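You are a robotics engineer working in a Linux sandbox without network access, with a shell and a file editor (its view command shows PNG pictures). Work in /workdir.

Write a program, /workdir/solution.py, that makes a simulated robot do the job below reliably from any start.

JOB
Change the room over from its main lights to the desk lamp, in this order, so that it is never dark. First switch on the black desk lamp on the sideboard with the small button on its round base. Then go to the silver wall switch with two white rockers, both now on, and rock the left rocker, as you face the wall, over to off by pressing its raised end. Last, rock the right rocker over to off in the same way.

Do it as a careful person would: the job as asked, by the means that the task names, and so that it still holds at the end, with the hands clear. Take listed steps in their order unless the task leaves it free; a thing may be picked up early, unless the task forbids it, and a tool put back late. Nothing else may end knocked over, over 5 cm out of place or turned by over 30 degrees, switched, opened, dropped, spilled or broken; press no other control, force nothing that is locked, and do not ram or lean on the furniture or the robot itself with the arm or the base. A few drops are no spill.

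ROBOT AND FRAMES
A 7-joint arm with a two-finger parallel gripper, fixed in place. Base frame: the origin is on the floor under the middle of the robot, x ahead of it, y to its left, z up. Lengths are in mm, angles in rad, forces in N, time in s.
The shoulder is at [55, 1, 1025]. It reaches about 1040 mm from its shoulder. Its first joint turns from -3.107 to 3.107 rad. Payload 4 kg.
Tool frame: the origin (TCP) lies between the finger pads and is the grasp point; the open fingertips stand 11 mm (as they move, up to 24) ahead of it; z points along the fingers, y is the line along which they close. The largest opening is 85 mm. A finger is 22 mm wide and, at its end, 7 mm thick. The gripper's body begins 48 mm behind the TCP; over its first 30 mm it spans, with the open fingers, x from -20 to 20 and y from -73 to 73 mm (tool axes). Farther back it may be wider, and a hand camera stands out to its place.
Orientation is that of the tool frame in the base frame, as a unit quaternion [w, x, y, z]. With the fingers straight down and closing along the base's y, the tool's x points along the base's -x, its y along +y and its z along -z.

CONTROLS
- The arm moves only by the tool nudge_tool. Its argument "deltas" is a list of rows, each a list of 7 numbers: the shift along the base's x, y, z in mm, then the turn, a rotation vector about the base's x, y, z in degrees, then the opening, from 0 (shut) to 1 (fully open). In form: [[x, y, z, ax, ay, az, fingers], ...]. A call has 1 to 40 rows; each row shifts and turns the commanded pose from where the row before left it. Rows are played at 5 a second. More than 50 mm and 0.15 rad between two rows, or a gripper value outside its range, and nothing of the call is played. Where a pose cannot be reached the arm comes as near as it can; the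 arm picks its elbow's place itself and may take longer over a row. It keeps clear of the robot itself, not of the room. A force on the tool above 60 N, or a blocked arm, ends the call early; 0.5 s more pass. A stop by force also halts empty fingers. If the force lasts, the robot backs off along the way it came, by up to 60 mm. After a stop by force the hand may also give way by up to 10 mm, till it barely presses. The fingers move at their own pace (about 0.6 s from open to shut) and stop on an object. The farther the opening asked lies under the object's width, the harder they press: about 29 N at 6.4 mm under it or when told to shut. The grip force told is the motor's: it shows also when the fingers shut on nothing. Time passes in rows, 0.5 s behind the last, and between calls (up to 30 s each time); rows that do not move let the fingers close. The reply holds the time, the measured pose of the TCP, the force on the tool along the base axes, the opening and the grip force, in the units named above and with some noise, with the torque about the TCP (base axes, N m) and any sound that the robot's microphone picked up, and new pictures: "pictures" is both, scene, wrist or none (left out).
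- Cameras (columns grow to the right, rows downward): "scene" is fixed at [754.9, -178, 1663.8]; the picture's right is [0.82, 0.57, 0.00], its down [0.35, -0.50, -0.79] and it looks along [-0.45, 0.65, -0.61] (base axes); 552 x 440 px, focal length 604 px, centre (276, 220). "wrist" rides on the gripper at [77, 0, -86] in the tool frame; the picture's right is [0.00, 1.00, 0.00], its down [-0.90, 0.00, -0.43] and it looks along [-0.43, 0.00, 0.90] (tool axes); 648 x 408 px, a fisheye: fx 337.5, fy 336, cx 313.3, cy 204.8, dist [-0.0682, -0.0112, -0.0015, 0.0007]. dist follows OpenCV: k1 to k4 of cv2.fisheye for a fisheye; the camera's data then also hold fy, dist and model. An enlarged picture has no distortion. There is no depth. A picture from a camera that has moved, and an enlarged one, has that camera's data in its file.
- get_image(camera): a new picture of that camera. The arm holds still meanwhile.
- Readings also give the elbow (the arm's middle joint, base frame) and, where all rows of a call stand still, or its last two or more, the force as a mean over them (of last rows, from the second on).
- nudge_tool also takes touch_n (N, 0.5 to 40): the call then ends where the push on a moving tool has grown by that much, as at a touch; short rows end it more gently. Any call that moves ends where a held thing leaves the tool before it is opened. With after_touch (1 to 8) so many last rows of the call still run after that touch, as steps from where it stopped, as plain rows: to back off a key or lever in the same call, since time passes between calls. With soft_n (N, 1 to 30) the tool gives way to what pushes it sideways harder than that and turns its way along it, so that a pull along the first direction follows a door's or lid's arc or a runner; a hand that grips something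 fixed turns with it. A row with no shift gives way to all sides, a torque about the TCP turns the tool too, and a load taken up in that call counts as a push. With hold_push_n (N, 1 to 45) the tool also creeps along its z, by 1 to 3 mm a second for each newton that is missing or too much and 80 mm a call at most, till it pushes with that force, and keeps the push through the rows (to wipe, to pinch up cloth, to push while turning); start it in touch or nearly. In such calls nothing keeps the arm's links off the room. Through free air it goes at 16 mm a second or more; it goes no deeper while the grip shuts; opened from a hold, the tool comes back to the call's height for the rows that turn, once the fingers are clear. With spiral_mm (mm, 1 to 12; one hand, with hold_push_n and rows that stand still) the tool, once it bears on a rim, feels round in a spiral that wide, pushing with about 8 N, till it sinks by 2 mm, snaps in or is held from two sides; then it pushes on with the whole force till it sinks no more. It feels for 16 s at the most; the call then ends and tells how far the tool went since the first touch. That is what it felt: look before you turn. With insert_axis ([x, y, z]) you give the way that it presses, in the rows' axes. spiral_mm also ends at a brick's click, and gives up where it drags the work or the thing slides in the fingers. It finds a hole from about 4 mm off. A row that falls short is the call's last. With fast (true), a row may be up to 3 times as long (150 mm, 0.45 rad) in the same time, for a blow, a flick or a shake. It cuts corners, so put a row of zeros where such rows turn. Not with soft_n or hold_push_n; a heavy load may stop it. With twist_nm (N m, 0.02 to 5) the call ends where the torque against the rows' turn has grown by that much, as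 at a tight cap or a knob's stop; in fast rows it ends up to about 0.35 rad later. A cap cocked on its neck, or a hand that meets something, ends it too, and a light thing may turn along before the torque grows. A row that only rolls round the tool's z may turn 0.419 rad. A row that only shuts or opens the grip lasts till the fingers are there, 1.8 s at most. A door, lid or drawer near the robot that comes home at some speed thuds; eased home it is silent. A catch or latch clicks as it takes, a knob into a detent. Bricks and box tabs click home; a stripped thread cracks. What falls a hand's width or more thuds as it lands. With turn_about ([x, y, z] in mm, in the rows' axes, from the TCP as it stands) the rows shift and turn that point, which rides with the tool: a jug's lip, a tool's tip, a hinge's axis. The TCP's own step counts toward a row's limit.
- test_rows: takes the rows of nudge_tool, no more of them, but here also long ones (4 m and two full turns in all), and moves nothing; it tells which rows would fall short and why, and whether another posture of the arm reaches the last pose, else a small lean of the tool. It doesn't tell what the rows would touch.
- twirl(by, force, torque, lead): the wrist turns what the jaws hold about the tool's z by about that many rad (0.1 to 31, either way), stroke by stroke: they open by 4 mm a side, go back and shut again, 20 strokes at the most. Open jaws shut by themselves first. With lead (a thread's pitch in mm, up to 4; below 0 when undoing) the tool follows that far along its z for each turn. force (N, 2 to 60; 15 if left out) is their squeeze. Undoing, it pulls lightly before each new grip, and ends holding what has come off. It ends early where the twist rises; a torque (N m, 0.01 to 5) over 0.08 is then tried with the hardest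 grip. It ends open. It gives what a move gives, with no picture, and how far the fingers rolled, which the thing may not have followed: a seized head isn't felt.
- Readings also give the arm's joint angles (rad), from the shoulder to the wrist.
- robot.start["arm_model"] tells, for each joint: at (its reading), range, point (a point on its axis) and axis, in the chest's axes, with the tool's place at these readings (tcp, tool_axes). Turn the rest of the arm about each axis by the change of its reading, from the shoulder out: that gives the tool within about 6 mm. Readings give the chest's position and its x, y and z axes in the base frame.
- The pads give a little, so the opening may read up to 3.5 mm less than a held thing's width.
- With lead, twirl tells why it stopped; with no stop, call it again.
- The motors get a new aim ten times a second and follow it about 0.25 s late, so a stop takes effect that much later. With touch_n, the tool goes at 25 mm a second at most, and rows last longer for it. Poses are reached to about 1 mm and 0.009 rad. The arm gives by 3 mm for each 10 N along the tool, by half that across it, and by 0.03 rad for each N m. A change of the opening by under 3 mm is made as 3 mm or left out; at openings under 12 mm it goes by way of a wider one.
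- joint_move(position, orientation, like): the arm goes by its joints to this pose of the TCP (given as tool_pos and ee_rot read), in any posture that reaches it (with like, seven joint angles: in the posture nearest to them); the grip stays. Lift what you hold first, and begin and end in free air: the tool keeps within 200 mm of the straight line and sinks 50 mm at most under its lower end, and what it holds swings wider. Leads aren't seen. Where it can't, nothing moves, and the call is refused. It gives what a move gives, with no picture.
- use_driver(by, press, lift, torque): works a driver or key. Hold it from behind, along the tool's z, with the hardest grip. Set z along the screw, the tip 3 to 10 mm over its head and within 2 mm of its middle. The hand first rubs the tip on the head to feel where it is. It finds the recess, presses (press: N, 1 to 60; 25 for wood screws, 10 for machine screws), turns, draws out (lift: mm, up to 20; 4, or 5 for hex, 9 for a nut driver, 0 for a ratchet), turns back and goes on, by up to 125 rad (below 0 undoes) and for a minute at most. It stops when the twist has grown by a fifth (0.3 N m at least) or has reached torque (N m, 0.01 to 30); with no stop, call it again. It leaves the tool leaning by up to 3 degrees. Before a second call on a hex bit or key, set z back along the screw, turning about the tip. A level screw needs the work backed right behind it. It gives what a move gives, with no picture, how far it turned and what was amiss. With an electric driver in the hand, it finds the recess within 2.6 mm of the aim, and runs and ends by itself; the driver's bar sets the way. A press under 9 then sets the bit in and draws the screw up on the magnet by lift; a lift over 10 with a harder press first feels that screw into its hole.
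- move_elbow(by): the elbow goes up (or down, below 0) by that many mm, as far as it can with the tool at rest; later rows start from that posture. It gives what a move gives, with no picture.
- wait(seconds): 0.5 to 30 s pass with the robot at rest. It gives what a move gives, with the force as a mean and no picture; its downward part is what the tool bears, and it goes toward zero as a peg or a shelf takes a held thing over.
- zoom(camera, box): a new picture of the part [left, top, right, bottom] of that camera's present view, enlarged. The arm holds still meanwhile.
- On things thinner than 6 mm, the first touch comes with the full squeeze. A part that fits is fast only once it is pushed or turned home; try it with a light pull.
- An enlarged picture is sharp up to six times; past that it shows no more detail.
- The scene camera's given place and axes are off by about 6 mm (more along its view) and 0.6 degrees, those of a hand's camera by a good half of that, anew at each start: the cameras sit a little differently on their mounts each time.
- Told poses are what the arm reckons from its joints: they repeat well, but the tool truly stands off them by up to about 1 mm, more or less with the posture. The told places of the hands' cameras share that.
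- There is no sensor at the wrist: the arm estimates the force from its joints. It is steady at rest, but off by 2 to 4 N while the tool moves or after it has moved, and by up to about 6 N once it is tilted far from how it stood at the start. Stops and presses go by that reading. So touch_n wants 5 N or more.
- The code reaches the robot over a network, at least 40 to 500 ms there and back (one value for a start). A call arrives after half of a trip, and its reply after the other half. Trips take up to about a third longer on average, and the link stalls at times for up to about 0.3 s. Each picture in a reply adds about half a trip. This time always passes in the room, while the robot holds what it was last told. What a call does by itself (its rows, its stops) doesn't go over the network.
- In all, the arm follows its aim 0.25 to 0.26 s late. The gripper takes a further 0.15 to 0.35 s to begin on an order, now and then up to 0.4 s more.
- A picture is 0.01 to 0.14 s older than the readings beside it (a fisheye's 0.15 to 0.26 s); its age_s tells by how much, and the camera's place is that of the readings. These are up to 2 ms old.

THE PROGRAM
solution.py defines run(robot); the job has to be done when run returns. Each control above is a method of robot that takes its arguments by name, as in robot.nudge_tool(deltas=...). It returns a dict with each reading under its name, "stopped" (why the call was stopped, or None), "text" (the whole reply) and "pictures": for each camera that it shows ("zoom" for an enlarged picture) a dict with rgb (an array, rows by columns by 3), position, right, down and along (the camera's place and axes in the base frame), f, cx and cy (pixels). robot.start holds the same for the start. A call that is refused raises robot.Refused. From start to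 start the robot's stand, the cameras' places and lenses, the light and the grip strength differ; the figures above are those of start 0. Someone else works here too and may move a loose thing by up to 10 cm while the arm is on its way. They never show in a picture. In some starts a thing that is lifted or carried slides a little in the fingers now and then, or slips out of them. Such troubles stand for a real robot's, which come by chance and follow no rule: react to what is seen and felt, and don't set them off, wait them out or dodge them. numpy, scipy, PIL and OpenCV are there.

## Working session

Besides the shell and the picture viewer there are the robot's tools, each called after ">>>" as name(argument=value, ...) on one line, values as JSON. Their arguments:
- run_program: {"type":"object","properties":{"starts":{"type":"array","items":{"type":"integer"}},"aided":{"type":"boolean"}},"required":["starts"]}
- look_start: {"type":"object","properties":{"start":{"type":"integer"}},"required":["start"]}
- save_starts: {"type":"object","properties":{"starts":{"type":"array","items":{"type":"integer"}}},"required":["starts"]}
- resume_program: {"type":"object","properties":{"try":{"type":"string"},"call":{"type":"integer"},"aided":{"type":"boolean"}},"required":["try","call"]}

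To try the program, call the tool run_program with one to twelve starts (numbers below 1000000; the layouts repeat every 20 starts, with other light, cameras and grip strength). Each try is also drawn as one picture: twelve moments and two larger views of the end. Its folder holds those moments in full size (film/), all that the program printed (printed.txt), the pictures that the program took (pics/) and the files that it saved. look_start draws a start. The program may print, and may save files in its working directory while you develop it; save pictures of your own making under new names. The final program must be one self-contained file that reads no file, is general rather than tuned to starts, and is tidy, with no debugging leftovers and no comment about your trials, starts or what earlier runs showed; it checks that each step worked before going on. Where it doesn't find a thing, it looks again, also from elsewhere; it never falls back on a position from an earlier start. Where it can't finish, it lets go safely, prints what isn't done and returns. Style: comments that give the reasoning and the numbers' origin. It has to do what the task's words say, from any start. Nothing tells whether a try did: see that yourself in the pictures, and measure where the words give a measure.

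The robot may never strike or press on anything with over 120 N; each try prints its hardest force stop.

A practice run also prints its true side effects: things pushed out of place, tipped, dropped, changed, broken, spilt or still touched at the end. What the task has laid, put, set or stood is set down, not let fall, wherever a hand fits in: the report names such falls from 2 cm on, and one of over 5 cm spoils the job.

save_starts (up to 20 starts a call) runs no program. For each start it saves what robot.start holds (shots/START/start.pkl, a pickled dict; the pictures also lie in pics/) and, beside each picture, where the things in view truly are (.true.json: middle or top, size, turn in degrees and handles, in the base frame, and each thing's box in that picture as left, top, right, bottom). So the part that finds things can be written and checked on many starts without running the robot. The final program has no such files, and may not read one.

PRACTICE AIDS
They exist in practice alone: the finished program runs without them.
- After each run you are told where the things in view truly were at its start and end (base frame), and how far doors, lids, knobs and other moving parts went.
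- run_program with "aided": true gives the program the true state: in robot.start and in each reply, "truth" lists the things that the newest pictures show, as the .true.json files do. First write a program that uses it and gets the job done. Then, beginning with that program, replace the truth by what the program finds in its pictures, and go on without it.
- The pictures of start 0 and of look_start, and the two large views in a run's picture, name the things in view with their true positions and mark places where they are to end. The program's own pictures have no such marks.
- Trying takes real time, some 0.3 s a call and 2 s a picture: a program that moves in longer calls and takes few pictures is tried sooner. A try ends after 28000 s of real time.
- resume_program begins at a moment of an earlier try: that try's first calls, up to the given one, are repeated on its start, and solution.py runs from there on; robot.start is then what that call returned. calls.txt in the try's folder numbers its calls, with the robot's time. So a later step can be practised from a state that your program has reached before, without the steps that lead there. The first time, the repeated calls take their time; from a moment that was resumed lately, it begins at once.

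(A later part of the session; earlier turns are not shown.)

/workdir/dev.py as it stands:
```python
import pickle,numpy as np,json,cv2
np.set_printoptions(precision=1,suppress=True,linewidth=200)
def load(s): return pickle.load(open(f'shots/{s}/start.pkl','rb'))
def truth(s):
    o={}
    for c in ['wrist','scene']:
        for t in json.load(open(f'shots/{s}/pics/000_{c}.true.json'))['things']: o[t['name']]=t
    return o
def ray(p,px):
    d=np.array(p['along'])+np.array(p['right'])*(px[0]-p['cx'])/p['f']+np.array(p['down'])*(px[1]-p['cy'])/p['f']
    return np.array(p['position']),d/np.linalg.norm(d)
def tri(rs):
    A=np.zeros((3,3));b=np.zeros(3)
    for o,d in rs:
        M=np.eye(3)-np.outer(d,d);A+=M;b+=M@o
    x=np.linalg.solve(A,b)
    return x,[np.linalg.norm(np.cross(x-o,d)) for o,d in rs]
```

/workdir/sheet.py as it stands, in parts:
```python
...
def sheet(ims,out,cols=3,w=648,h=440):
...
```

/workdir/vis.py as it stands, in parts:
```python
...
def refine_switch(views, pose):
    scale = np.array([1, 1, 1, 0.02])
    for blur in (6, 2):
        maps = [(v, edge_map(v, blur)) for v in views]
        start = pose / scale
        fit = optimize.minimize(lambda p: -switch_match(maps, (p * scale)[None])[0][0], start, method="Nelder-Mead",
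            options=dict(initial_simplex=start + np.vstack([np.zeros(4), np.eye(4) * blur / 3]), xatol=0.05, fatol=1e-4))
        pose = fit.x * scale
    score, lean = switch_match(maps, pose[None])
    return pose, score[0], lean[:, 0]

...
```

```bash
cd /workdir; cp solution.py collect.py; cat > solution.py <<'E'
"""Switch on the desk lamp, then rock the wall switch's left and right rocker to off.

The hand stays shut and works as one finger, with its camera on top. It searches
from a ring close round the shoulder, measures each control from nearby, presses
it by feel, and checks the result in a new picture. Units: mm, rad, N; base frame.
"""
import cv2
import numpy as np
from scipy import ndimage, optimize
from scipy.spatial.transform import Rotation

X, Y, UP = np.eye(3)

# The end of the shut fingers in the tool frame: 24 mm ahead of the TCP, 22 mm wide.
UPPER_EDGE = np.array([11.0, 0.0, 24.0])    # on the camera's side
LOWER_EDGE = np.array([-11.0, 0.0, 24.0])

# Sizes measured on the lamp.
BASE_RADIUS = 84.5
BUTTON_RADIUS = 8.0
BUTTON_OFFSET = 54.0    # from the base's axis
BUTTON_RISE = 10.0      # of the button's top over the base's outline

# Sizes measured on the wall switch, from the middle of the plate's face.
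PLATE_HALF = 41.8
ROCKER_INNER, ROCKER_OUTER = 1.0, 26.0      # sideways
ROCKER_HALF = 27.4                          # up and down
ROCKER_LOW, ROCKER_HIGH = 5.2, 11.3         # out of the plate: flat half, raised end
LEFT, RIGHT = -1, 1

# Search stances (height over the shoulder, tilt of the fingers under the level).
# The camera looks 25 degrees lower than the fingers point. On a ring of 360 mm the
# hand is no farther out than the robot holds it at rest, but for its own length.
RING = 360.0
WALL_STANCES = [(280.0, np.radians(10)), (350.0, np.radians(0))]
TABLE_STANCES = [(175.0, np.radians(40)), (260.0, np.radians(30))]
SWEEP = np.radians([0, 35, -35, 70, -70])   # the fisheye spans about 100 degrees

# The force estimate wanders by up to 4 N in motion, and by 6 N once the tool tilts.
PRESS_N = (8.0, 11.0, 14.0)     # for the first, second and later presses
GUARD_N = 12.0                  # ends an approach that meets something


class Trouble(Exception):
    """A step did not go as it should; the hand has to come back and look again."""


# ---------------------------------------------------------------- geometry

def level(heading):
    return np.array([np.cos(heading), np.sin(heading), 0.0])


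def azimuth(vector):
    return np.arctan2(vector[1], vector[0])


def wrapped(angle):
    return (angle + np.pi) % (2 * np.pi) - np.pi


def hand_axes(heading, tilt):
    """Tool axes (columns) for fingers along heading, tilted down, camera on top."""
    z = np.cos(tilt) * level(heading) - np.sin(tilt) * UP
    y = level(heading - np.pi / 2)
    return np.column_stack([np.cross(y, z), y, z])


def grid(middle, across, down, half, step):
    """A square of points on a plane, laid out like the pixels of a picture."""
    ticks = np.arange(-half, half + step / 2, step)
    return middle + ticks[None, :, None] * across + ticks[:, None, None] * down


def crossing(sights):
    """Where lines of sight (eye, point seen) meet, and the worst miss of any."""
    eyes = [eye for eye, _ in sights]
    rays = [(seen - eye) / np.linalg.norm(seen - eye) for eye, seen in sights]
    across = [np.eye(3) - np.outer(ray, ray) for ray in rays]
    point = np.linalg.solve(sum(across), sum(a @ eye for a, eye in zip(across, eyes)))
    return point, max(np.linalg.norm(a @ (point - eye)) for a, eye in zip(across, eyes))


class View:
    """A picture of the hand camera, fisheye or enlarged, with its camera model."""

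    def __init__(self, picture, correction):
        self.rgb = picture["rgb"].astype(np.float32)
        self.grey = self.rgb.mean(axis=2)
        self.eye = np.array(picture["position"]) + correction
        self.axes = np.array([picture[name] for name in ("right", "down", "along")])
        self.focal = np.array([picture["f"], picture.get("fy", picture["f"])])
        self.centre = np.array([picture["cx"], picture["cy"]])
        self.dist = picture.get("dist")

    def pixels(self, points):
        local = (points - self.eye) @ self.axes.T
        if self.dist is None:
            return self.centre + self.focal * local[..., :2] / np.maximum(local[..., 2:], 1.0)
        off_axis = np.linalg.norm(local[..., :2], axis=-1, keepdims=True) + 1e-9
        # 1.3 rad is outside the picture; beyond it the lens polynomial folds back.
        angle = np.minimum(np.arctan2(off_axis, local[..., 2:]), 1.3)
        bent = angle * np.polyval([*self.dist[::-1], 1.0], angle ** 2)
        return self.centre + self.focal * local[..., :2] * bent / off_axis

    def sample(self, image, points):
        """Values of image (laid out like this picture) at a 2-D array of points."""
        uv = self.pixels(points).astype(np.float32)
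        return cv2.remap(image.astype(np.float32), uv[..., 0], uv[..., 1],
                         cv2.INTER_LINEAR, borderMode=cv2.BORDER_REPLICATE)

    def room(self):
        """Fisheye pixels that show the room: not the dark rim, not the shut hand."""
        rows, cols = np.indices(self.grey.shape)
        x, y = (cols - self.centre[0]) / self.focal[0], (rows - self.centre[1]) / self.focal[1]
        fingers = (y > 0.03) & (abs(x) < 0.17)
        linkage = y > 0.15 + 0.35 * abs(x)
        mask = (np.hypot(x, y) < 0.92) & ~fingers & ~linkage
        mask[[0, -1]] = mask[:, [0, -1]] = False
        return mask

    def wood(self):
        """Brown pixels: wood has about three times the red that it has blue."""
        red, _, blue = cv2.split(cv2.GaussianBlur(self.rgb, (0, 0), 1.5))
        return (red > 1.5 * blue) & self.room()


def log_of(image, blur):
    """Smoothed logarithm, so that edges count by contrast whatever the exposure."""
    return np.log(cv2.GaussianBlur(image, (0, 0), blur) + 5.0)


# ---------------------------------------------------------------- seeing the fingers

def fingertip_miss(view, edge):
    """The shift of the camera that puts the fingers' end where it is seen, or None.

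    Against a bright ground, the black seam of the two rubber pads (about 2 mm
    wide) is the topmost dark thing; its end is the middle of the upper edge.
    """
    step = 0.1
    plane = grid(edge, view.axes[0], view.axes[1], 14.0, step)
    image = view.sample(view.grey, plane)
    dark = image < 0.43 * np.median(image[:20])     # seam 0.25, pads 0.6 of a wall
    rows = np.flatnonzero(dark.sum(axis=1) >= 5)
    if len(rows) == 0 or not 20 < rows[0] < len(image) - 20:
        return None
    for row in (rows[0] + 15, rows[0] + 5):
        seam = np.flatnonzero(dark[row])
        if len(seam) == 0 or not 0.7 < np.ptp(seam) * step < 3.5:
            return None
    return edge - plane[rows[0], round(seam.mean())]


# ---------------------------------------------------------------- seeing the lamp

def fit_disc(dark, col, row, radius):
    """Circle (col, row, radius) round a spot of a mask, and the share of rim on it."""
    turns = np.linspace(0, 2 * np.pi, 72, endpoint=False)
    spokes = np.column_stack([np.cos(turns), np.sin(turns)])
    path = [col, row] + spokes[:, None] * radius * np.linspace(0.8, 1.4, 40)[:, None]
    inside = ndimage.map_coordinates(dark.astype(float), [path[..., 1], path[..., 0]], order=1)
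    rim = path[np.arange(len(turns)), np.argmax(inside < 0.5, axis=1)]
    fit = optimize.least_squares(lambda c: np.linalg.norm(rim - c[:2], axis=1) - c[2],
                                 [col, row, radius], loss="cauchy", f_scale=0.03 * radius)
    return fit.x, np.mean(abs(fit.fun) < 0.05 * fit.x[2])


def find_base(view):
    """The middle of the lamp's base in a fisheye picture, or None.

    Seen as from straight above, the base is a full black circle on wood, which
    the shade and the furniture are not. The circle's size gives the distance.
    """
    step = 4.0
    plane = grid(view.eye - 500.0 * UP, X, Y, 1200.0, step)     # any level plane will do
    seen = view.sample(view.room(), plane) > 0.5
    wood = view.sample(view.wood(), plane) > 0.5
    red = view.sample(view.rgb[..., 0], plane)
    usual = np.median(view.rgb[..., 0][view.room()])
    rows, cols = np.indices(red.shape)
    best, base = 0.75, None     # the lamp's arm hides up to a fifth of the rim
    for share in (0.25, 0.35, 0.5, 0.65):
        dark = ndimage.binary_closing(seen & (red < share * usual), iterations=2)
        dark = ndimage.binary_fill_holes(dark)
        depth = ndimage.distance_transform_edt(dark)
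        for row, col in np.argwhere((depth == ndimage.maximum_filter(depth, 21)) & (depth > 10)):
            (col, row, radius), roundness = fit_disc(dark, col, row, depth[row, col])
            around = abs(np.hypot(cols - col, rows - row) - 1.12 * radius) < 1
            if roundness > best and around.any() and wood[around].mean() > 0.4:
                middle = plane[0, 0] + step * (col * X + row * Y)
                best = roundness
                base = view.eye + (middle - view.eye) * BASE_RADIUS / (radius * step)
    return base


def find_button(view, middle, nearest, farthest):
    """The button, nearest to farthest mm from middle and at its height, or None.

    Black on black, it shows only as a faint ring, partly light and partly dark.
    So each edge counts by its direction alone. The ring's size and its plain
    inside tell it from the pale mark beside it and from the lamp's hinge.
    """
    step = 0.4
    plane = grid(middle, X, Y, farthest + 1.5 * BUTTON_RADIUS, step)
    flat = view.sample(cv2.GaussianBlur(view.grey, (0, 0), 0.7), plane)
    down, across = np.gradient(log_of(flat, 1.0))
    size = np.hypot(down, across)
    edge = size ** 2 / (size ** 2 + (3 * np.median(size)) ** 2 + 1e-12)     # grain gives 0
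    twice = 2 * np.arctan2(down, across)    # doubled: dark-to-light equals light-to-dark
    x, y = np.meshgrid(*[np.arange(-28, 29) * step] * 2)
    scores = []
    for radius in BUTTON_RADIUS * np.array([0.92, 1.0, 1.08]):
        ring = np.exp(-0.5 * ((np.hypot(x, y) - radius) / 0.6) ** 2)
        scores.append(sum(cv2.filter2D(edge * part(twice), -1,
                                       ring / ring.sum() * part(2 * np.arctan2(y, x)))
                          for part in (np.cos, np.sin)))
    inside = np.hypot(x, y) < 0.65 * BUTTON_RADIUS
    score = np.max(scores, axis=0) - 0.5 * cv2.filter2D(edge, -1, inside / inside.sum())
    reach = np.linalg.norm(plane - middle, axis=2)
    score[(reach < nearest) | (reach > farthest)] = 0
    best = np.unravel_index(score.argmax(), score.shape)
    rival = score[np.linalg.norm(plane - plane[best], axis=2) > BUTTON_RADIUS].max()
    return plane[best] if score[best] > max(0.2, 1.3 * rival) else None


def light_gain(before, after):
    """By what factor the wood has brightened between two pictures from one place."""
    wood = before.wood() & after.wood()
    if wood.mean() < 0.02:
        raise Trouble("too little of the sideboard is in view to judge the lamp")
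    return np.median((after.grey[wood] + 1) / (before.grey[wood] + 1))


# ---------------------------------------------------------------- seeing the wall switch
# Its pose is (x, y, z of the plate's middle, heading into the wall); points of its
# model are (right, up, out of the plate). The silver plate mirrors the room, so
# colours tell little and the model is matched by its edges.

def line(*corners):
    """Points about 4 mm apart along a chain of straight lines."""
    corners = np.array(corners, float)
    return np.vstack([np.linspace(a, b, int(np.linalg.norm(b - a) / 4) + 3)[1:-1]
                      for a, b in zip(corners, corners[1:])])


def rocker_outline(side, raised):
    """Outline of a rocker whose upper (raised = 1) or lower (-1) end stands out."""
    profile = [(raised * ROCKER_HALF, ROCKER_HIGH), (0, ROCKER_LOW),
               (-raised * ROCKER_HALF, ROCKER_LOW)]
    corners = ([(side * ROCKER_INNER, *p) for p in profile]
               + [(side * ROCKER_OUTER, *p) for p in profile[::-1]])
    return line(*corners, corners[0])


PLATE_OUTLINE = PLATE_HALF * np.array([(-1, -1, 0), (-1, 1, 0), (1, 1, 0), (1, -1, 0), (-1, -1, 0)])
PLATE_EDGES = line(*PLATE_OUTLINE)
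ROCKER_EDGES = [[rocker_outline(side, raised) for raised in (1, -1)] for side in (LEFT, RIGHT)]
ROCKER_FACES = np.vstack([line((right, -18, ROCKER_LOW), (right, 18, ROCKER_LOW))
                          for right in (-19, -8, 8, 19)])
CLEAR_MATCH = 0.55      # the match runs from 0 (bare wall, clutter) to 1 (every edge crisp)
CLEAR_LEAN = 0.04       # the end edges make up about a third of a rocker's outline


def on_switch(poses, model):
    """Model points in the base frame: one row for each pose."""
    sin, cos = np.sin(poses[:, 3:]), np.cos(poses[:, 3:])
    right, up, out = np.transpose(model)
    offsets = np.broadcast_arrays(right * sin - out * cos, -right * cos - out * sin, up)
    return poses[:, None, :3] + np.stack(offsets, axis=-1)


def edge_maps(views, blur):
    """Each view with its edges, 0 to 1, spread by blur pixels to widen a fit's reach."""
    maps = []
    for view in views:
        slope = np.hypot(*np.gradient(log_of(view.rgb, 1.5), axis=(0, 1))).mean(axis=2)
        maps.append((view, cv2.GaussianBlur(np.tanh(slope / 0.02), (0, 0), blur)))
    return maps


def switch_match(maps, poses):
    """Each pose's match, and each rocker's lean (above 0: its upper end is raised)."""
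    def strength(model):
        points = on_switch(poses, model)
        return np.mean([view.sample(edges, points).mean(axis=1) for view, edges in maps], axis=0)

    rockers = np.array([[strength(model) for model in states] for states in ROCKER_EDGES])
    outlines = (strength(PLATE_EDGES) + rockers.max(axis=1).sum(axis=0)) / 3
    return outlines - strength(ROCKER_FACES), rockers[:, 0] - rockers[:, 1]


def refine_switch(views, pose):
    """The best pose near the given one, its match, and the lean of each side."""
    scale = np.array([1, 1, 1, 0.025])      # this turn moves the plate's rim by 1 mm
    for blur in (6, 2):
        maps = edge_maps(views, blur)
        simplex = pose / scale + np.vstack([np.zeros(4), np.eye(4) * blur / 3])
        fit = optimize.minimize(lambda p: -switch_match(maps, (p * scale)[None])[0][0],
                                simplex[0], method="Nelder-Mead",
                                options=dict(initial_simplex=simplex, xatol=0.05))
        pose = fit.x * scale
    match, lean = switch_match(maps, pose[None])
    return pose, match[0], dict(zip((LEFT, RIGHT), lean[:, 0]))


def fit_switch(view, guess):
    """The switch's pose in an enlarged picture of the place guess, or None."""
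    ray = guess - view.eye
    maps = edge_maps([view], 6)
    far, right, up = (g.reshape(-1, 1) for g in np.meshgrid(
        np.arange(0.82, 1.2, 0.03), np.arange(-14, 15, 2.0), np.arange(-14, 15, 2.0)))
    places = view.eye + far * ray + right * level(azimuth(ray) - np.pi / 2) + up * UP
    tried = []
    for heading in azimuth(ray) + np.radians(np.arange(-56, 57, 8)):
        poses = np.column_stack([places, np.full(len(places), heading)])
        match, _ = switch_match(maps, poses)
        tried.append((match.max(), poses[match.argmax()]))
    tried.sort(key=lambda t: -t[0])
    pose, match, _ = max((refine_switch([view], t[1]) for t in tried[:3]), key=lambda f: f[1])
    return pose if match > CLEAR_MATCH else None


def switch_candidates(view):
    """Places of squarish patches of detail on a plain ground, the loneliest first."""
    step = 0.004    # rad: a panorama in which upright things stay upright
    turn, rise = np.meshgrid(azimuth(view.axes[2]) - np.arange(-1.2, 1.2, step),
                             -np.arange(-0.6, 1.4, step))
    rays = np.stack([np.cos(turn), np.sin(turn), rise], axis=-1)
    detail = np.hypot(*np.gradient(log_of(view.grey, 1.0))) * view.room()
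    blobs = ndimage.binary_closing(view.sample(detail, view.eye + rays) > 0.025, np.ones((9, 9)))
    blobs = ndimage.binary_fill_holes(blobs)
    labels, _ = ndimage.label(ndimage.binary_opening(blobs, np.ones((13, 13))))
    found = []
    for label, (rows, cols) in enumerate(ndimage.find_objects(labels), 1):
        height, width = rows.stop - rows.start, cols.stop - cols.start
        # The plate's rim and shadow add about 20 mm to the patch.
        distance = (2 * PLATE_HALF + 20) / (height * step)
        filled = np.mean(labels[rows, cols] == label)
        if 150 < distance < 900 and 0.45 < width / height < 1.4 and filled > 0.6:
            near = np.s_[max(rows.start - 12, 0):rows.stop + 12,
                         max(cols.start - 12, 0):cols.stop + 12]
            clutter = np.mean(blobs[near] & (labels[near] != label))
            ray = rays[rows.start + height // 2, cols.start + width // 2]
            found.append((clutter, view.eye + distance * ray))
    return [place for _, place in sorted(found, key=lambda f: f[0])]


# ---------------------------------------------------------------- the arm

class Arm:
    """Moves the shut hand, takes its pictures, and remembers its way back to the ring."""

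    def __init__(self, robot):
        self.robot = robot
        start = robot.start
        self.read(start)
        self.shoulder = (np.array(start["chest position"])
                         + np.array(start["arm_model"]["point"][1]) @ np.array(start["chest axes"]))
        # The scene camera is aimed at the work: searches begin where its axis
        # passes the shoulder's height.
        scene = start["pictures"]["scene"]
        offset, along = np.array(scene["position"]) - self.shoulder, np.array(scene["along"])
        self.ahead = azimuth(offset + along * offset[2] / max(-along[2], 0.3))
        self.camera_shift = np.zeros(3)     # tool frame
        self.stance = None                  # heading, height and tilt on the ring
        self.trail = []                     # poses that lead from the ring to here

    def read(self, reply):
        w, x, y, z = reply["ee_rot"]
        self.tcp = np.array(reply["tool_pos"])
        self.axes = Rotation.from_quat([x, y, z, w]).as_matrix()
        return reply

    def play(self, rows, **options):
        """Plays rows of (shift, turn in degrees) with the fingers shut."""
        deltas = [[float(value) for value in row] + [0.0] for row in rows]
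        return self.read(self.robot.nudge_tool(deltas=deltas, **options))

    def follow(self, poses, **options):
        """Goes through poses (TCP, axes) in straight lines; True unless it was stopped."""
        rows, tcp, axes = [], self.tcp, self.axes
        for next_tcp, next_axes in poses:
            shift = next_tcp - tcp
            turn = Rotation.from_matrix(next_axes @ axes.T).as_rotvec()
            # Two thirds of what a row may hold (50 mm, 0.15 rad).
            count = int(max(np.linalg.norm(shift) / 33, np.linalg.norm(turn) / 0.1)) + 1
            rows += [np.r_[shift, np.degrees(turn)] / count] * count
            tcp, axes = next_tcp, next_axes
        return not any(self.play(rows[first:first + 40], **options)["stopped"]
                       for first in range(0, len(rows), 40))

    def ring_pose(self, heading, height, tilt):
        return self.shoulder + RING * level(heading) + height * UP, hand_axes(heading, tilt)

    def unfold(self):
        """Shuts the hand and brings it onto the ring, elbow up and wrist untwisted."""
        self.play([np.zeros(6)])
        for heading in (azimuth(self.tcp - self.shoulder), self.ahead):
            for stance in WALL_STANCES + TABLE_STANCES:
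                tcp, axes = self.ring_pose(heading, *stance)
                x, y, z, w = Rotation.from_matrix(axes).as_quat().tolist()
                # Joints 3, 5 and 7 at 0 keep the arm in one upright plane, mid-range.
                like = [float(heading), -0.65, 0.0, 2.25, 0.0, 0.15, 0.0]
                try:
                    reply = self.read(self.robot.joint_move(
                        position=tcp.tolist(), orientation=[w, x, y, z], like=like))
                except self.robot.Refused:
                    continue
                if not reply["stopped"]:
                    self.stance = np.array([heading, *stance])
                    return
        raise Trouble("the arm could not take up its search posture")

    def swing(self, heading, stance):
        """Comes back to the ring and goes round it, not across, to another stance."""
        self.retreat()
        goal = np.array([heading, *stance])
        count = int(abs(heading - self.stance[0]) / 0.25) + 1
        if not self.follow([self.ring_pose(*s) for s in np.linspace(self.stance, goal, count + 1)[1:]]):
            raise Trouble("the arm was stopped while it looked round")
        self.stance = goal

    def sweep(self, stances):
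        """Stops at one search stance after the other."""
        for stance in stances:
            for turn in SWEEP:
                self.swing(self.ahead + turn, stance)
                yield stance

    def approach(self, point, axes, edge):
        """Brings an edge of the fingers' end to point, gently, ready to stop at a touch."""
        self.trail.append((self.tcp, self.axes))
        goal = point - axes @ edge
        for _ in range(2):
            if not self.follow([(goal, axes)], touch_n=GUARD_N):
                raise Trouble("the hand met something on its way")
            miss = np.linalg.norm(self.tcp - goal)
            if miss < 1.5:
                return
        if miss > 3.0:
            raise Trouble("the hand cannot reach its place")

    def retreat(self, steps=None):
        """Undoes the last approaches, or all of them."""
        keep = 0 if steps is None else len(self.trail) - steps
        while len(self.trail) > keep:
            self.follow([self.trail.pop()])

    def press(self, direction, travel, force):
        """Pushes along direction up to force and draws back; True if it clicked."""
        start = (self.tcp, self.axes)
        # Rows of 1 mm are 5 mm/s: in the arm's 0.25 s of lag the push grows by 4 N.
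        reply = self.play([np.r_[direction, 0, 0, 0]] * int(travel), touch_n=force)
        self.follow([start])
        return "click" in str(reply.get("heard", ""))

    def look(self):
        picture = self.robot.get_image(camera="wrist")["pictures"]["wrist"]
        self.wide = View(picture, self.axes @ self.camera_shift)
        return self.wide

    def zoom(self, point, radius):
        """Enlarges the ball round point; look() must have been called from this place."""
        rim = grid(point, self.wide.axes[0], self.wide.axes[1], radius, radius)
        pixels = self.wide.pixels(rim).reshape(-1, 2)
        size = self.wide.grey.shape[::-1]
        low, high = np.clip(pixels.min(axis=0), 0, size), np.clip(pixels.max(axis=0), 0, size)
        if min(high - low) < 20:
            raise Trouble("the place to look at is out of the picture")
        box = [int(value) for value in (*low, *high)]
        picture = self.robot.zoom(camera="wrist", box=box)["pictures"]["zoom"]
        return View(picture, self.axes @ self.camera_shift)


# ---------------------------------------------------------------- the job

def true_up_camera(arm):
    """The camera sits some mm off its told place, too much for a button of 16 mm."""
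    for _ in arm.sweep(WALL_STANCES):
        arm.look()
        edge = arm.tcp + arm.axes @ UPPER_EDGE
        miss = fingertip_miss(arm.zoom(edge, 18.0), edge)
        if miss is not None:
            arm.camera_shift = arm.axes.T @ miss
            return
    raise Trouble("the camera could not make out the fingertips")


def sight_lamp(arm):
    """The base's middle and the button, from the present place; None if unseen."""
    base = find_base(arm.look())
    if base is None:
        return None
    button = find_button(arm.zoom(base, BASE_RADIUS + 15), base + BUTTON_RISE * UP,
                         BUTTON_OFFSET - 14, BUTTON_OFFSET + 14)
    return None if button is None else (base, button)


def search_lamp(arm):
    """Looks round for the lamp and ends facing it; its base and button to about 15 mm."""
    for stance in arm.sweep(TABLE_STANCES):
        base = find_base(arm.look())
        if base is not None:
            arm.swing(azimuth(base - arm.shoulder), stance)
            lamp = sight_lamp(arm)
            if lamp is not None:
                return lamp
    raise Trouble("the lamp and its button were not found")


def switch_lamp_on(arm, force):
    base, button = search_lamp(arm)
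    # The lamp's arm and shade hang over the button, to the left as one looks across it
    # to the post. So the hand comes in at a slant, 15 to 75 degrees from the right of
    # that line. At 50 degrees of tilt the camera is right over the fingers' lower edge.
    to_post = azimuth(base - button)
    heading = to_post + np.clip(wrapped(azimuth(button - arm.shoulder) - to_post),
                                np.radians(15), np.radians(75))
    axes = hand_axes(heading, np.radians(50))
    forward, right = level(heading), axes[:, 1]

    # Two sights about 20 degrees apart give the button's place. They also show
    # whether anybody has moved the lamp since the search.
    arm.approach(button - 150 * forward + 60 * right + 130 * UP, axes, LOWER_EDGE)
    lamp = sight_lamp(arm)
    if lamp is None or np.linalg.norm(lamp[1] - button) > 35:
        raise Trouble("the lamp is not where it was seen")
    button = lamp[1]
    sights = [(arm.wide.eye, button)]

    # From 50 mm short of it, the button is just in view past the fingers.
    arm.approach(button - 50 * forward + 40 * UP, axes, LOWER_EDGE)
    unlit = arm.look()
    seen = find_button(arm.zoom(button, 40.0), button, 0.0, 18.0)
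    if seen is None:
        raise Trouble("the button is not where it was seen")
    top, miss = crossing(sights + [(unlit.eye, seen)])
    if miss > 1.5 or np.linalg.norm(top - button) > 20:
        raise Trouble("the two sights of the button disagree")

    # The height is good to about 6 mm; the button's stroke and the arm's give take 5 more.
    arm.approach(top + 14 * UP, axes, LOWER_EDGE)
    arm.press(-UP, 28, force)
    arm.retreat(1)
    # The lamp nearly doubles the light on the sideboard; the hand's shadow does not change.
    if light_gain(unlit, arm.look()) < 1.25:
        raise Trouble("the lamp did not light up")


def search_switch(arm):
    """Looks round for the wall switch and ends facing it; its pose to about 25 mm."""
    for stance in arm.sweep(WALL_STANCES):
        for place in switch_candidates(arm.look())[:3]:
            pose = fit_switch(arm.zoom(place, 80.0), place)
            if pose is not None:
                arm.swing(azimuth(pose[:3] - arm.shoulder), stance)
                return pose
    raise Trouble("the wall switch was not found")


def face_switch(arm, pose, right, up, out):
    """Brings the fingers' upper edge, which leads at 10 degrees of tilt, before the plate."""
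    point = on_switch(pose[None], [(right, up, out)])[0, 0]
    arm.approach(point, hand_axes(pose[3], np.radians(10)), UPPER_EDGE)


def view_switch(arm, pose, right):
    """From here the camera looks down on the rockers by 25 degrees and sees their lean."""
    face_switch(arm, pose, right, 20.0, 115.0)
    arm.look()
    return arm.zoom(pose[:3], 65.0)


def measure_switch(arm):
    """The switch's pose from two sides, and the lean of each rocker."""
    pose = search_switch(arm)
    views, sights = [], []
    for right in (-60.0, 60.0):
        views.append(view_switch(arm, pose, right))
        seen = fit_switch(views[-1], pose[:3])
        if seen is None:
            raise Trouble("the wall switch is not where it was seen")
        sights.append((views[-1].eye, seen[:3]))
    middle, _ = crossing(sights)
    pose, match, lean = max((refine_switch(views, np.r_[middle, seen[3] + turn])
                             for turn in np.radians([-5, 0, 5])), key=lambda fit: fit[1])
    if match < CLEAR_MATCH or min(map(abs, lean.values())) < CLEAR_LEAN:
        raise Trouble("the rockers could not be made out")
    return pose, lean


class WallSwitch:
    """The measured switch, and which end of each rocker stood raised while it was on."""

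    def __init__(self):
        self.pose = None
        self.raised = None

    def rock_off(self, arm, side, force):
        if not arm.trail:
            self.pose, lean = measure_switch(arm)
            self.raised = self.raised or {s: np.sign(value) for s, value in lean.items()}
        raised = self.raised[side]
        # The fingers' end is 14 mm wide. 16 mm from the middle it lies wholly on this
        # rocker and 10 mm from the other; 18 mm from the pivot it is 9 mm from the end.
        face_switch(arm, self.pose, side * 16.0, raised * 18.0, ROCKER_HIGH + 14)
        clicked = arm.press(level(self.pose[3]), 32, force)
        arm.retreat(1)
        _, match, lean = refine_switch([view_switch(arm, self.pose, 0.0)], self.pose)
        if match > CLEAR_MATCH:
            off = lean[side] * raised < -CLEAR_LEAN
        else:
            # With the main lights out the rocker may be too dim to read: a lit wall
            # is mid-grey or brighter, and the dark itself bears out the click.
            off = clicked and np.median(arm.wide.grey[arm.wide.room()]) < 60
        if not off:
            raise Trouble("the rocker was not seen to go over")


def persist(arm, step, attempts=4):
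    """Runs step(force); after trouble it begins anew from the ring, with fresh looks."""
    for attempt in range(attempts):
        try:
            return step(PRESS_N[min(attempt, len(PRESS_N) - 1)])
        except Trouble as trouble:
            if attempt == attempts - 1:
                raise
            print(f"Looking again: {trouble}.")
            arm.retreat()


def run(robot):
    arm, switch = Arm(robot), WallSwitch()
    steps = [("switch on the desk lamp", lambda force: switch_lamp_on(arm, force)),
             ("rock the left rocker to off", lambda force: switch.rock_off(arm, LEFT, force)),
             ("rock the right rocker to off", lambda force: switch.rock_off(arm, RIGHT, force))]
    try:
        arm.unfold()
        true_up_camera(arm)
        # A step that fails ends the job, so the main lights stay on if the lamp is off.
        while steps:
            persist(arm, steps[0][1])
            print(f"Done: {steps.pop(0)[0]}.")
    except (Trouble, robot.Refused) as trouble:
        print(f"Stopped: {trouble}. Not done: {'; '.join(name for name, _ in steps)}.")
    arm.retreat()
E
cat > t3.py <<'E'
import pickle,numpy as np,time,sys
from solution import *
import solution as S
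np.set_printoptions(precision=1,suppress=True,linewidth=200)
w=np.array([.7071,.7071,0]);u=np.array([.7071,-.7071,0]);U=np.array([u,w,UP])
for s in [0,1,2,3,11,12,15,17]:
    L,B,M=pickle.load(open(f'runs/005_start{s}/log.pkl','rb'));L=dict(L)
    p=L['tip'];sh=p['tool'][1].T@fingertip_miss(View(p,0),p['tool'][0]+p['tool'][1]@UPPER_EDGE)
    V={t:View(p,p['tool'][1]@sh) for t,p in L.items() if 'sc' not in t}
    o=f'{s}'
    for t in('sw0','sw1'):
        c=switch_candidates(V[t]);t0=time.time();p=fit_switch(V[t+'z'],c[0]);o+=f' {len(c)} {np.round(U@(c[0]-M))}->{np.round(U@(p[:3]-M))} {np.degrees(p[3]):.0f}'
    for t in('n-1z','n1z'):
        q=fit_switch(V[t],p[:3]);o+=f' | {np.round(U@(q[:3]-M))} {np.degrees(q[3]):.0f}'
    o+=' dark %d %d'%tuple(np.median(V[t].grey[V[t].room()]) for t in('after-1','after1'))
    print(o,'%.1fs'%(time.time()-t0));o='   '
    for t in('sw0','l0','l1','A','A1'):
        t0=time.time();b=find_base(V[t]);o+=f' {t}:{None if b is None else np.round(b-B)}'
        if t in('l1','A'):
            P=find_button(V[t+'z'],b+UP*10,40,68);o+=f' btn {None if P is None else np.round(P-B)}'
    P=find_button(V['Bz'],P,0,18)
    print(o,P-B,'gain %.2f %.2f'%(light_gain(V['B'],V['B1']),light_gain(V['A'],V['A1'])),'%.1fs'%(time.time()-t0))
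E
time python3 t3.py; python3 -c "
from dev import *
for o in [{4:(396,335),8:(411,370),10:(424,388),5:(437,330)},{4:(476,150),8:(485,127),10:(504,135)}]:
    print(tri([ray(load(s)['pictures']['scene'],px) for s,px in o.items()]))"
```

```text
0 2 [-24. -22.   9.]->[-16. -20.  10.] 50 1 [-5. -5.  7.]->[ 4.  9. -2.] 45 | [ 2.  9. -0.] 45 | [ 2.  9. -0.] 44 dark 144 21 3.6s
    sw0:None l0:[ 21.  46. -10.] l1:[ 13.  46. -10.] btn [ 1. -3.  0.] A:[ 20.  50. -11.] btn [ 2.  0. -1.] A1:[23. 45. -8.] [ 1.5  1.2 -1.4] gain 1.73 1.75 0.2s
1 1 [-25. -26.  14.]->[-18. -22.  14.] 50 1 [-6.  3.  5.]->[-4. -4.  6.] 50 | [-1.  8.  2.] 46 | [-1.  7.  2.] 45 dark 126 19 3.4s
    sw0:None l0:[16. 44. -5.] l1:[ 8. 45. -1.] btn [-4. -3.  9.] A:[17. 49. -8.] btn [ 0. -1.  2.] A1:[20. 45. -3.] [0.3 0.6 2.4] gain 1.64 1.73 0.3s
2 1 [-17. -15.  10.]->[-7. -3.  5.] 49 1 [-13.  -8.   9.]->[-0. 12. -2.] 45 | [-0. 11. -2.] 45 | [-0. 10. -1.] 45 dark 128 3 3.7s
    sw0:None l0:[24. 38. -0.] l1:[13. 50. -4.] btn [-1. -2.  6.] A:[ 17.  49. -10.] btn [-0. -0.  0.] A1:[21. 46. -6.] [-0.   0.5  0.1] gain 1.86 1.65 0.3s
3 1 [-22. -23.  14.]->[-10. -10.  10.] 48 2 [-10.  -2.  10.]->[-1.  6.  3.] 45 | [-1.  6.  3.] 45 | [-1.  5.  4.] 45 dark 140 20 3.6s
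    sw0:None l0:[18. 44.  1.] l1:[ 9. 47. -2.] btn [-5. -3.  8.] A:[16. 50. -4.] btn [-1. -0.  6.] A1:[19. 47. -0.] [-1.5  0.6  5.6] gain 1.65 1.62 0.3s
11 1 [-15. -12.  11.]->[-5.  0.  5.] 49 2 [-9. -3. 10.]->[-3. -2.  6.] 49 | [ 1. 12. -2.] 45 | [-0. 10. -1.] 45 dark 118 18 3.8s
    sw0:None l0:[26. 38.  1.] l1:[13. 51. -5.] btn [-1.  0.  5.] A:[16. 50. -9.] btn [-0. -1.  1.] A1:[19. 46. -6.] [ 0.1 -0.2  1.2] gain 1.51 1.63 0.3s
12 1 [-19. -26.  13.]->[-14. -27.  16.] 49 1 [-6. -2.  9.]->[1. 5. 3.] 45 | [0. 5. 5.] 45 | [1. 5. 5.] 44 dark 144 22 3.6s
    sw0:None l0:[21. 32. 11.] l1:[13. 44. -3.] btn [ 2. -4.  7.] A:[19. 49. -4.] btn [ 2. -1.  6.] A1:[23. 46.  0.] [1.  0.5 6. ] gain 1.66 1.63 0.3s
15 1 [-16. -24.  16.]->[-0.  6.  5.] 45 1 [ -9. -16.  15.]->[-2. -3.  8.] 49 | [1. 8. 3.] 45 | [0. 6. 3.] 45 dark 131 19 3.4s
    sw0:None l0:[21. 39. -1.] l1:[14. 47. -0.] btn None A:[19. 48. -3.] btn [ 2. -2.  7.] A1:[22. 45. -1.] [ 1.1 -0.9  6.8] gain 1.77 1.76 0.3s
17 1 [-17. -24.  18.]->[-6. -9. 11.] 49 2 [-8. -2. 10.]->[-1.  4.  5.] 46 | [-0.  4.  4.] 46 | [-0.  2.  5.] 45 dark 155 24 3.8s
    sw0:None l0:[27. 19. 20.] l1:[14. 47. -1.] btn [-1. -3.  9.] A:[16. 49. -3.] btn [-0. -1.  7.] A1:[19. 46.  1.] [-0.3 -0.2  6.8] gain 1.67 1.58 0.2s
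(array([-61.4, 168.2, 742.9]), [np.float64(8.511572453261822), np.float64(5.318952978706027), np.float64(18.43807778636835), np.float64(12.869876274774338)])
(array([ -52.3,  169.7, 1407.7]), [np.float64(5.951421329923384), np.float64(6.364408185830148), np.float64(6.756965042562972)])
real	0m55.447s
user	0m55.122s
sys	0m2.009s
```

```bash
cd /workdir; cat > t4.py <<'E'
import pickle,numpy as np,time,sys,re
src=open('solution.py').read()
src=re.sub(r"return plane\[best\] if .*","return plane[best],score[best],rival",src)
for a,b in [x.split('=>') for x in sys.argv[1:]]:
    assert a in src,a
    src=src.replace(a,b)
exec(src)
rng=np.random.default_rng(0)
res={}
for s in [0,1,2,3,11,12,15,17]:
    L,B,M=pickle.load(open(f'runs/005_start{s}/log.pkl','rb'));L=dict(L)
    p=L['tip'];sh=p['tool'][1].T@fingertip_miss(View(p,0),p['tool'][0]+p['tool'][1]@UPPER_EDGE)
    for deg in (0,1):
      for t in('l1','A','B'):
        p=dict(L[t+'z'])
        if deg: p['rgb']=(cv2.GaussianBlur(p['rgb'].astype(np.float32),(0,0),1.0)*.8+rng.normal(0,2,p['rgb'].shape)).clip(0,255).round()
        v=View(p,p['tool'][1]@sh)
        if t=='B': P,sc,rv=find_button(v,B+[3,3,3],0,18)
        else: P,sc,rv=find_button(v,find_base(View(L[t],p['tool'][1]@sh))+UP*10,40,68)
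        res.setdefault((t,deg),[]).append('%.2f/%.2f%s'%(sc,rv,'!' if np.linalg.norm((P-B)[:2])>10 else ' '))
for k in sorted(res): print(k,*res[k])
E
python3 t4.py; echo; python3 t4.py "log_of(flat, 1.0)=>log_of(flat, 1.6)" "/ 0.6) ** 2=>/ 0.8) ** 2"; echo;  python3 t4.py "log_of(flat, 1.0)=>log_of(flat, 1.6)" "/ 0.6) ** 2=>/ 0.8) ** 2" "3 * np.median=>2 * np.median" "- 0.5 * cv2=>- 0.3 * cv2"; echo;  python3 t4.py  "3 * np.median=>2 * np.median" "- 0.5 * cv2=>- 0.3 * cv2"
```

```text
('A', 0) 0.53/0.25  0.47/0.24  0.48/0.21  0.59/0.28  0.52/0.22  0.51/0.23  0.48/0.28  0.46/0.20 
('A', 1) 0.53/0.26  0.49/0.26  0.51/0.24  0.58/0.27  0.54/0.26  0.52/0.25  0.46/0.27  0.48/0.22 
('B', 0) 0.64/0.14  0.60/0.17  0.60/0.15  0.67/0.17  0.65/0.12  0.67/0.19  0.61/0.16  0.65/0.18 
('B', 1) 0.64/0.14  0.61/0.17  0.62/0.15  0.67/0.18  0.65/0.12  0.67/0.20  0.61/0.17  0.66/0.18 
('l1', 0) 0.51/0.19  0.40/0.20  0.27/0.19  0.48/0.23  0.30/0.19  0.49/0.24  0.35/0.27  0.31/0.17 
('l1', 1) 0.49/0.20  0.42/0.22  0.29/0.21  0.44/0.24  0.30/0.20  0.51/0.25  0.32/0.27  0.32/0.19 

('A', 0) 0.52/0.28  0.48/0.26  0.49/0.26  0.58/0.29  0.54/0.26  0.51/0.26  0.45/0.31  0.47/0.24 
('A', 1) 0.51/0.29  0.48/0.27  0.50/0.27  0.56/0.29  0.53/0.29  0.51/0.26  0.45/0.30  0.48/0.24 
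('B', 0) 0.64/0.14  0.62/0.16  0.62/0.14  0.65/0.15  0.64/0.11  0.65/0.19  0.59/0.15  0.64/0.15 
('B', 1) 0.63/0.14  0.62/0.16  0.62/0.14  0.65/0.15  0.64/0.11  0.65/0.20  0.59/0.15  0.65/0.15 
('l1', 0) 0.52/0.22  0.42/0.23  0.29/0.23  0.47/0.25  0.30/0.23  0.49/0.26  0.33/0.28  0.31/0.22 
('l1', 1) 0.50/0.21  0.42/0.24  0.31/0.24  0.44/0.26  0.30/0.24  0.50/0.26  0.31/0.28  0.31/0.22 

('A', 0) 0.58/0.30  0.56/0.28  0.56/0.30  0.63/0.31  0.61/0.29  0.57/0.28  0.51/0.33  0.54/0.26 
('A', 1) 0.58/0.31  0.56/0.29  0.58/0.30  0.62/0.30  0.61/0.32  0.58/0.28  0.51/0.32  0.55/0.26 
('B', 0) 0.69/0.14  0.67/0.17  0.68/0.16  0.71/0.16  0.69/0.14  0.70/0.21  0.65/0.18  0.70/0.15 
('B', 1) 0.69/0.14  0.68/0.17  0.69/0.15  0.70/0.16  0.69/0.14  0.70/0.21  0.65/0.18  0.70/0.15 
('l1', 0) 0.59/0.23  0.49/0.26  0.36/0.26  0.53/0.27  0.37/0.26  0.56/0.29  0.38/0.29  0.38/0.24 
('l1', 1) 0.58/0.23  0.50/0.27  0.38/0.27  0.51/0.27  0.36/0.26  0.58/0.29  0.36/0.30  0.38/0.24 

('A', 0) 0.59/0.28  0.55/0.27  0.56/0.25  0.63/0.30  0.60/0.26  0.57/0.25  0.54/0.30  0.53/0.23 
('A', 1) 0.60/0.29  0.58/0.29  0.60/0.28  0.64/0.29  0.61/0.30  0.59/0.27  0.53/0.30  0.55/0.24 
('B', 0) 0.69/0.14  0.65/0.17  0.66/0.16  0.72/0.17  0.70/0.13  0.71/0.21  0.66/0.17  0.69/0.17 
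('B', 1) 0.69/0.15  0.67/0.17  0.68/0.16  0.72/0.18  0.70/0.13  0.72/0.21  0.66/0.16  0.71/0.18 
('l1', 0) 0.57/0.21  0.47/0.24  0.33/0.24  0.53/0.25  0.36/0.24  0.56/0.27  0.39/0.29  0.37/0.21 
('l1', 1) 0.56/0.22  0.50/0.26  0.37/0.25  0.51/0.27  0.36/0.23  0.59/0.28  0.37/0.29  0.38/0.21 
```

```bash
cd /workdir; cat > t5.py <<'E'
import pickle,numpy as np,time,sys,re,sheet
src=open('solution.py').read()
src=re.sub(r"return plane\[best\] if .*","return flat,score,edge",src)
exec(src)
ims=[[],[]]
for s in [0,2,11,15]:
    L,B,M=pickle.load(open(f'runs/005_start{s}/log.pkl','rb'));L=dict(L)
    flat,score,edge=find_button(View(L['l1z'],0),find_base(View(L['l1'],0))+UP*10,40,68)
    ims[0].append((s,(flat[::-1]*3).clip(0,255).astype(np.uint8)));ims[1].append(('',(np.dstack([score*800,edge*150,edge*150])[::-1]).clip(0,255).astype(np.uint8)))
sheet.sheet(ims[0]+ims[1],'v/a.jpg',cols=4,w=400,h=400)
E
python3 t5.py
```

```text
(no output)
```

View /workdir/v/a.jpg

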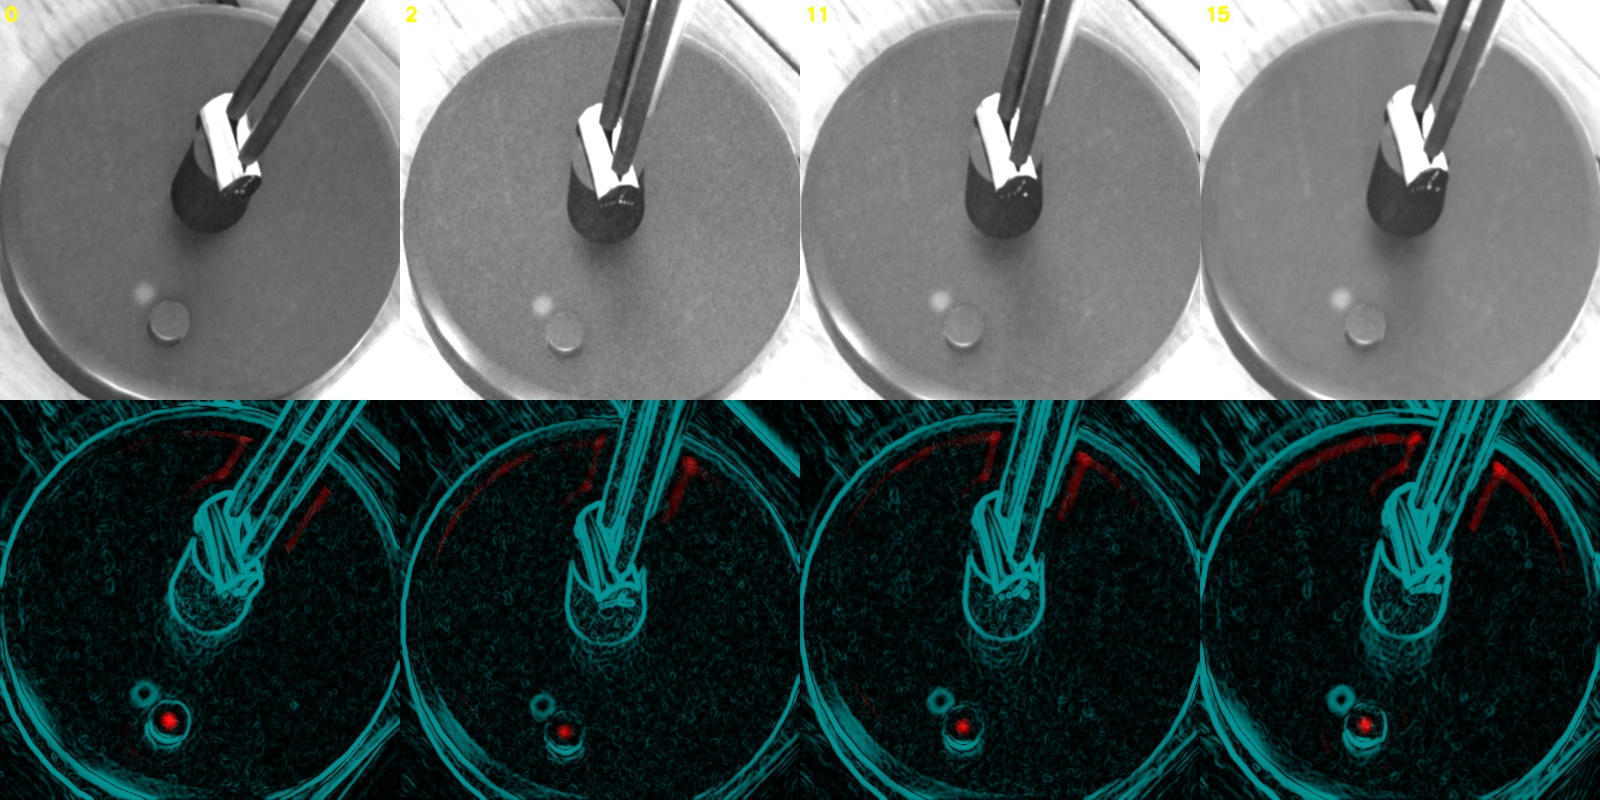

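```bash
cd /workdir; python3 - <<'E'
s=open('solution.py').read()
def rep(a,b):
    global s
    assert s.count(a)==1,a
    s=s.replace(a,b)
rep("""    inside = np.hypot(x, y) < 0.65 * BUTTON_RADIUS
    score = np.max(scores, axis=0) - 0.5 * cv2.filter2D(edge, -1, inside / inside.sum())
""","""    score = np.max(scores, axis=0)
    for low, high, weight in ((0.0, 0.65, 0.3), (1.4, 1.9, 0.6)):     # in button radii
        plain = (np.hypot(x, y) >= low * BUTTON_RADIUS) & (np.hypot(x, y) < high * BUTTON_RADIUS)
        score -= weight * cv2.filter2D(edge, -1, plain / plain.sum())
""")
rep("np.arange(-28, 29) * step","np.arange(-38, 39) * step")
rep("farthest + 1.5 * BUTTON_RADIUS","farthest + 2 * BUTTON_RADIUS")
rep("(3 * np.median(size))","(2.5 * np.median(size))")
rep("""The ring's size and its plain
    inside tell it from the pale mark beside it and from the lamp's hinge.""","""The ring's size tells it from the
    pale mark beside it; plain ground in and round it, from the lamp's rim and arm.""")
rep("max(0.2, 1.3 * rival)","max(0.12, 1.5 * rival)")
rep("""SWEEP = np.radians([0, 35, -35, 70, -70])   # the fisheye spans about 100 degrees
""","""# The robot's mast stands 200 mm from the shoulder at 125 degrees. Between these headings
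# neither the wrist in front nor the elbow behind comes near it. The fisheye sees 50
# degrees to either side; a sweep goes from the middle of the range outward.
HEADINGS = np.radians([-20, 90])
SWEEP = np.radians([35, 70, 0, 90, -20])
""")
rep("""        # The scene camera is aimed at the work: searches begin where its axis
        # passes the shoulder's height.
        scene = start["pictures"]["scene"]
        offset, along = np.array(scene["position"]) - self.shoulder, np.array(scene["along"])
        self.ahead = azimuth(offset + along * offset[2] / max(-along[2], 0.3))
""","")
rep("for heading in (azimuth(self.tcp - self.shoulder), self.ahead):","for heading in (np.clip(azimuth(self.tcp - self.shoulder), *HEADINGS), SWEEP[0]):")
rep("""            for turn in SWEEP:
                self.swing(self.ahead + turn, stance)""","""            for heading in SWEEP:
                self.swing(heading, stance)""")
rep("""        goal = np.array([heading, *stance])
        count = int(abs(heading - self.stance[0]) / 0.25) + 1""","""        goal = np.array([np.clip(heading, *HEADINGS), *stance])
        count = int(abs(goal[0] - self.stance[0]) / 0.25) + 1""")
open('solution.py','w').write(s)
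E
python3 t4.py; cp solution.py main.py
cat > mkdebug.py <<'E'
# main.py + tracing -> solution.py (development only)
import sys
s=open('main.py').read()
s+='''

np.set_printoptions(precision=1,suppress=True)
def _trace(name,fmt):
    f=globals()[name]
    def g(*a,**k):
        r=f(*a,**k);t=fmt(r)
        if t is not None: print(t,end='; ')
        return r
    globals()[name]=g
_trace('crossing',lambda r:'X %s %.1f'%r)
_trace('light_gain',lambda r:'gain %.2f'%r)
_trace('measure_switch',lambda r:'SW %s %.1f'%(r[0][:3],np.degrees(r[0][3])))
_p=Arm.press
def _press(self,*a):
    r=_p(self,*a);print('click',r,end='; ');return r
Arm.press=_press
'''+(open(sys.argv[1]).read() if len(sys.argv)>1 else '')
open('solution.py','w').write(s)
E
python3 mkdebug.py
```

```text
('A', 0) 0.43/0.02  0.40/0.02  0.41/0.02  0.48/0.03  0.45/0.01  0.42/0.01  0.38/0.01  0.38/0.00 
('A', 1) 0.43/0.03  0.42/0.03  0.43/0.03  0.49/0.03  0.46/0.05  0.43/0.01  0.37/0.02  0.39/0.02 
('B', 0) 0.54/0.00  0.50/0.00  0.51/0.00  0.54/0.00  0.54/0.00  0.55/0.00  0.50/0.00  0.53/0.00 
('B', 1) 0.54/0.00  0.51/0.00  0.53/0.00  0.54/0.00  0.54/0.00  0.55/0.00  0.50/0.00  0.54/0.00 
('l1', 0) 0.41/0.00  0.31/0.04  0.19/0.01  0.38/0.05  0.22/0.02  0.37/0.04  0.24/0.08  0.23/0.00 
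('l1', 1) 0.39/0.00  0.33/0.06  0.21/0.01  0.35/0.08  0.21/0.01  0.38/0.05  0.22/0.09  0.23/0.00 
```

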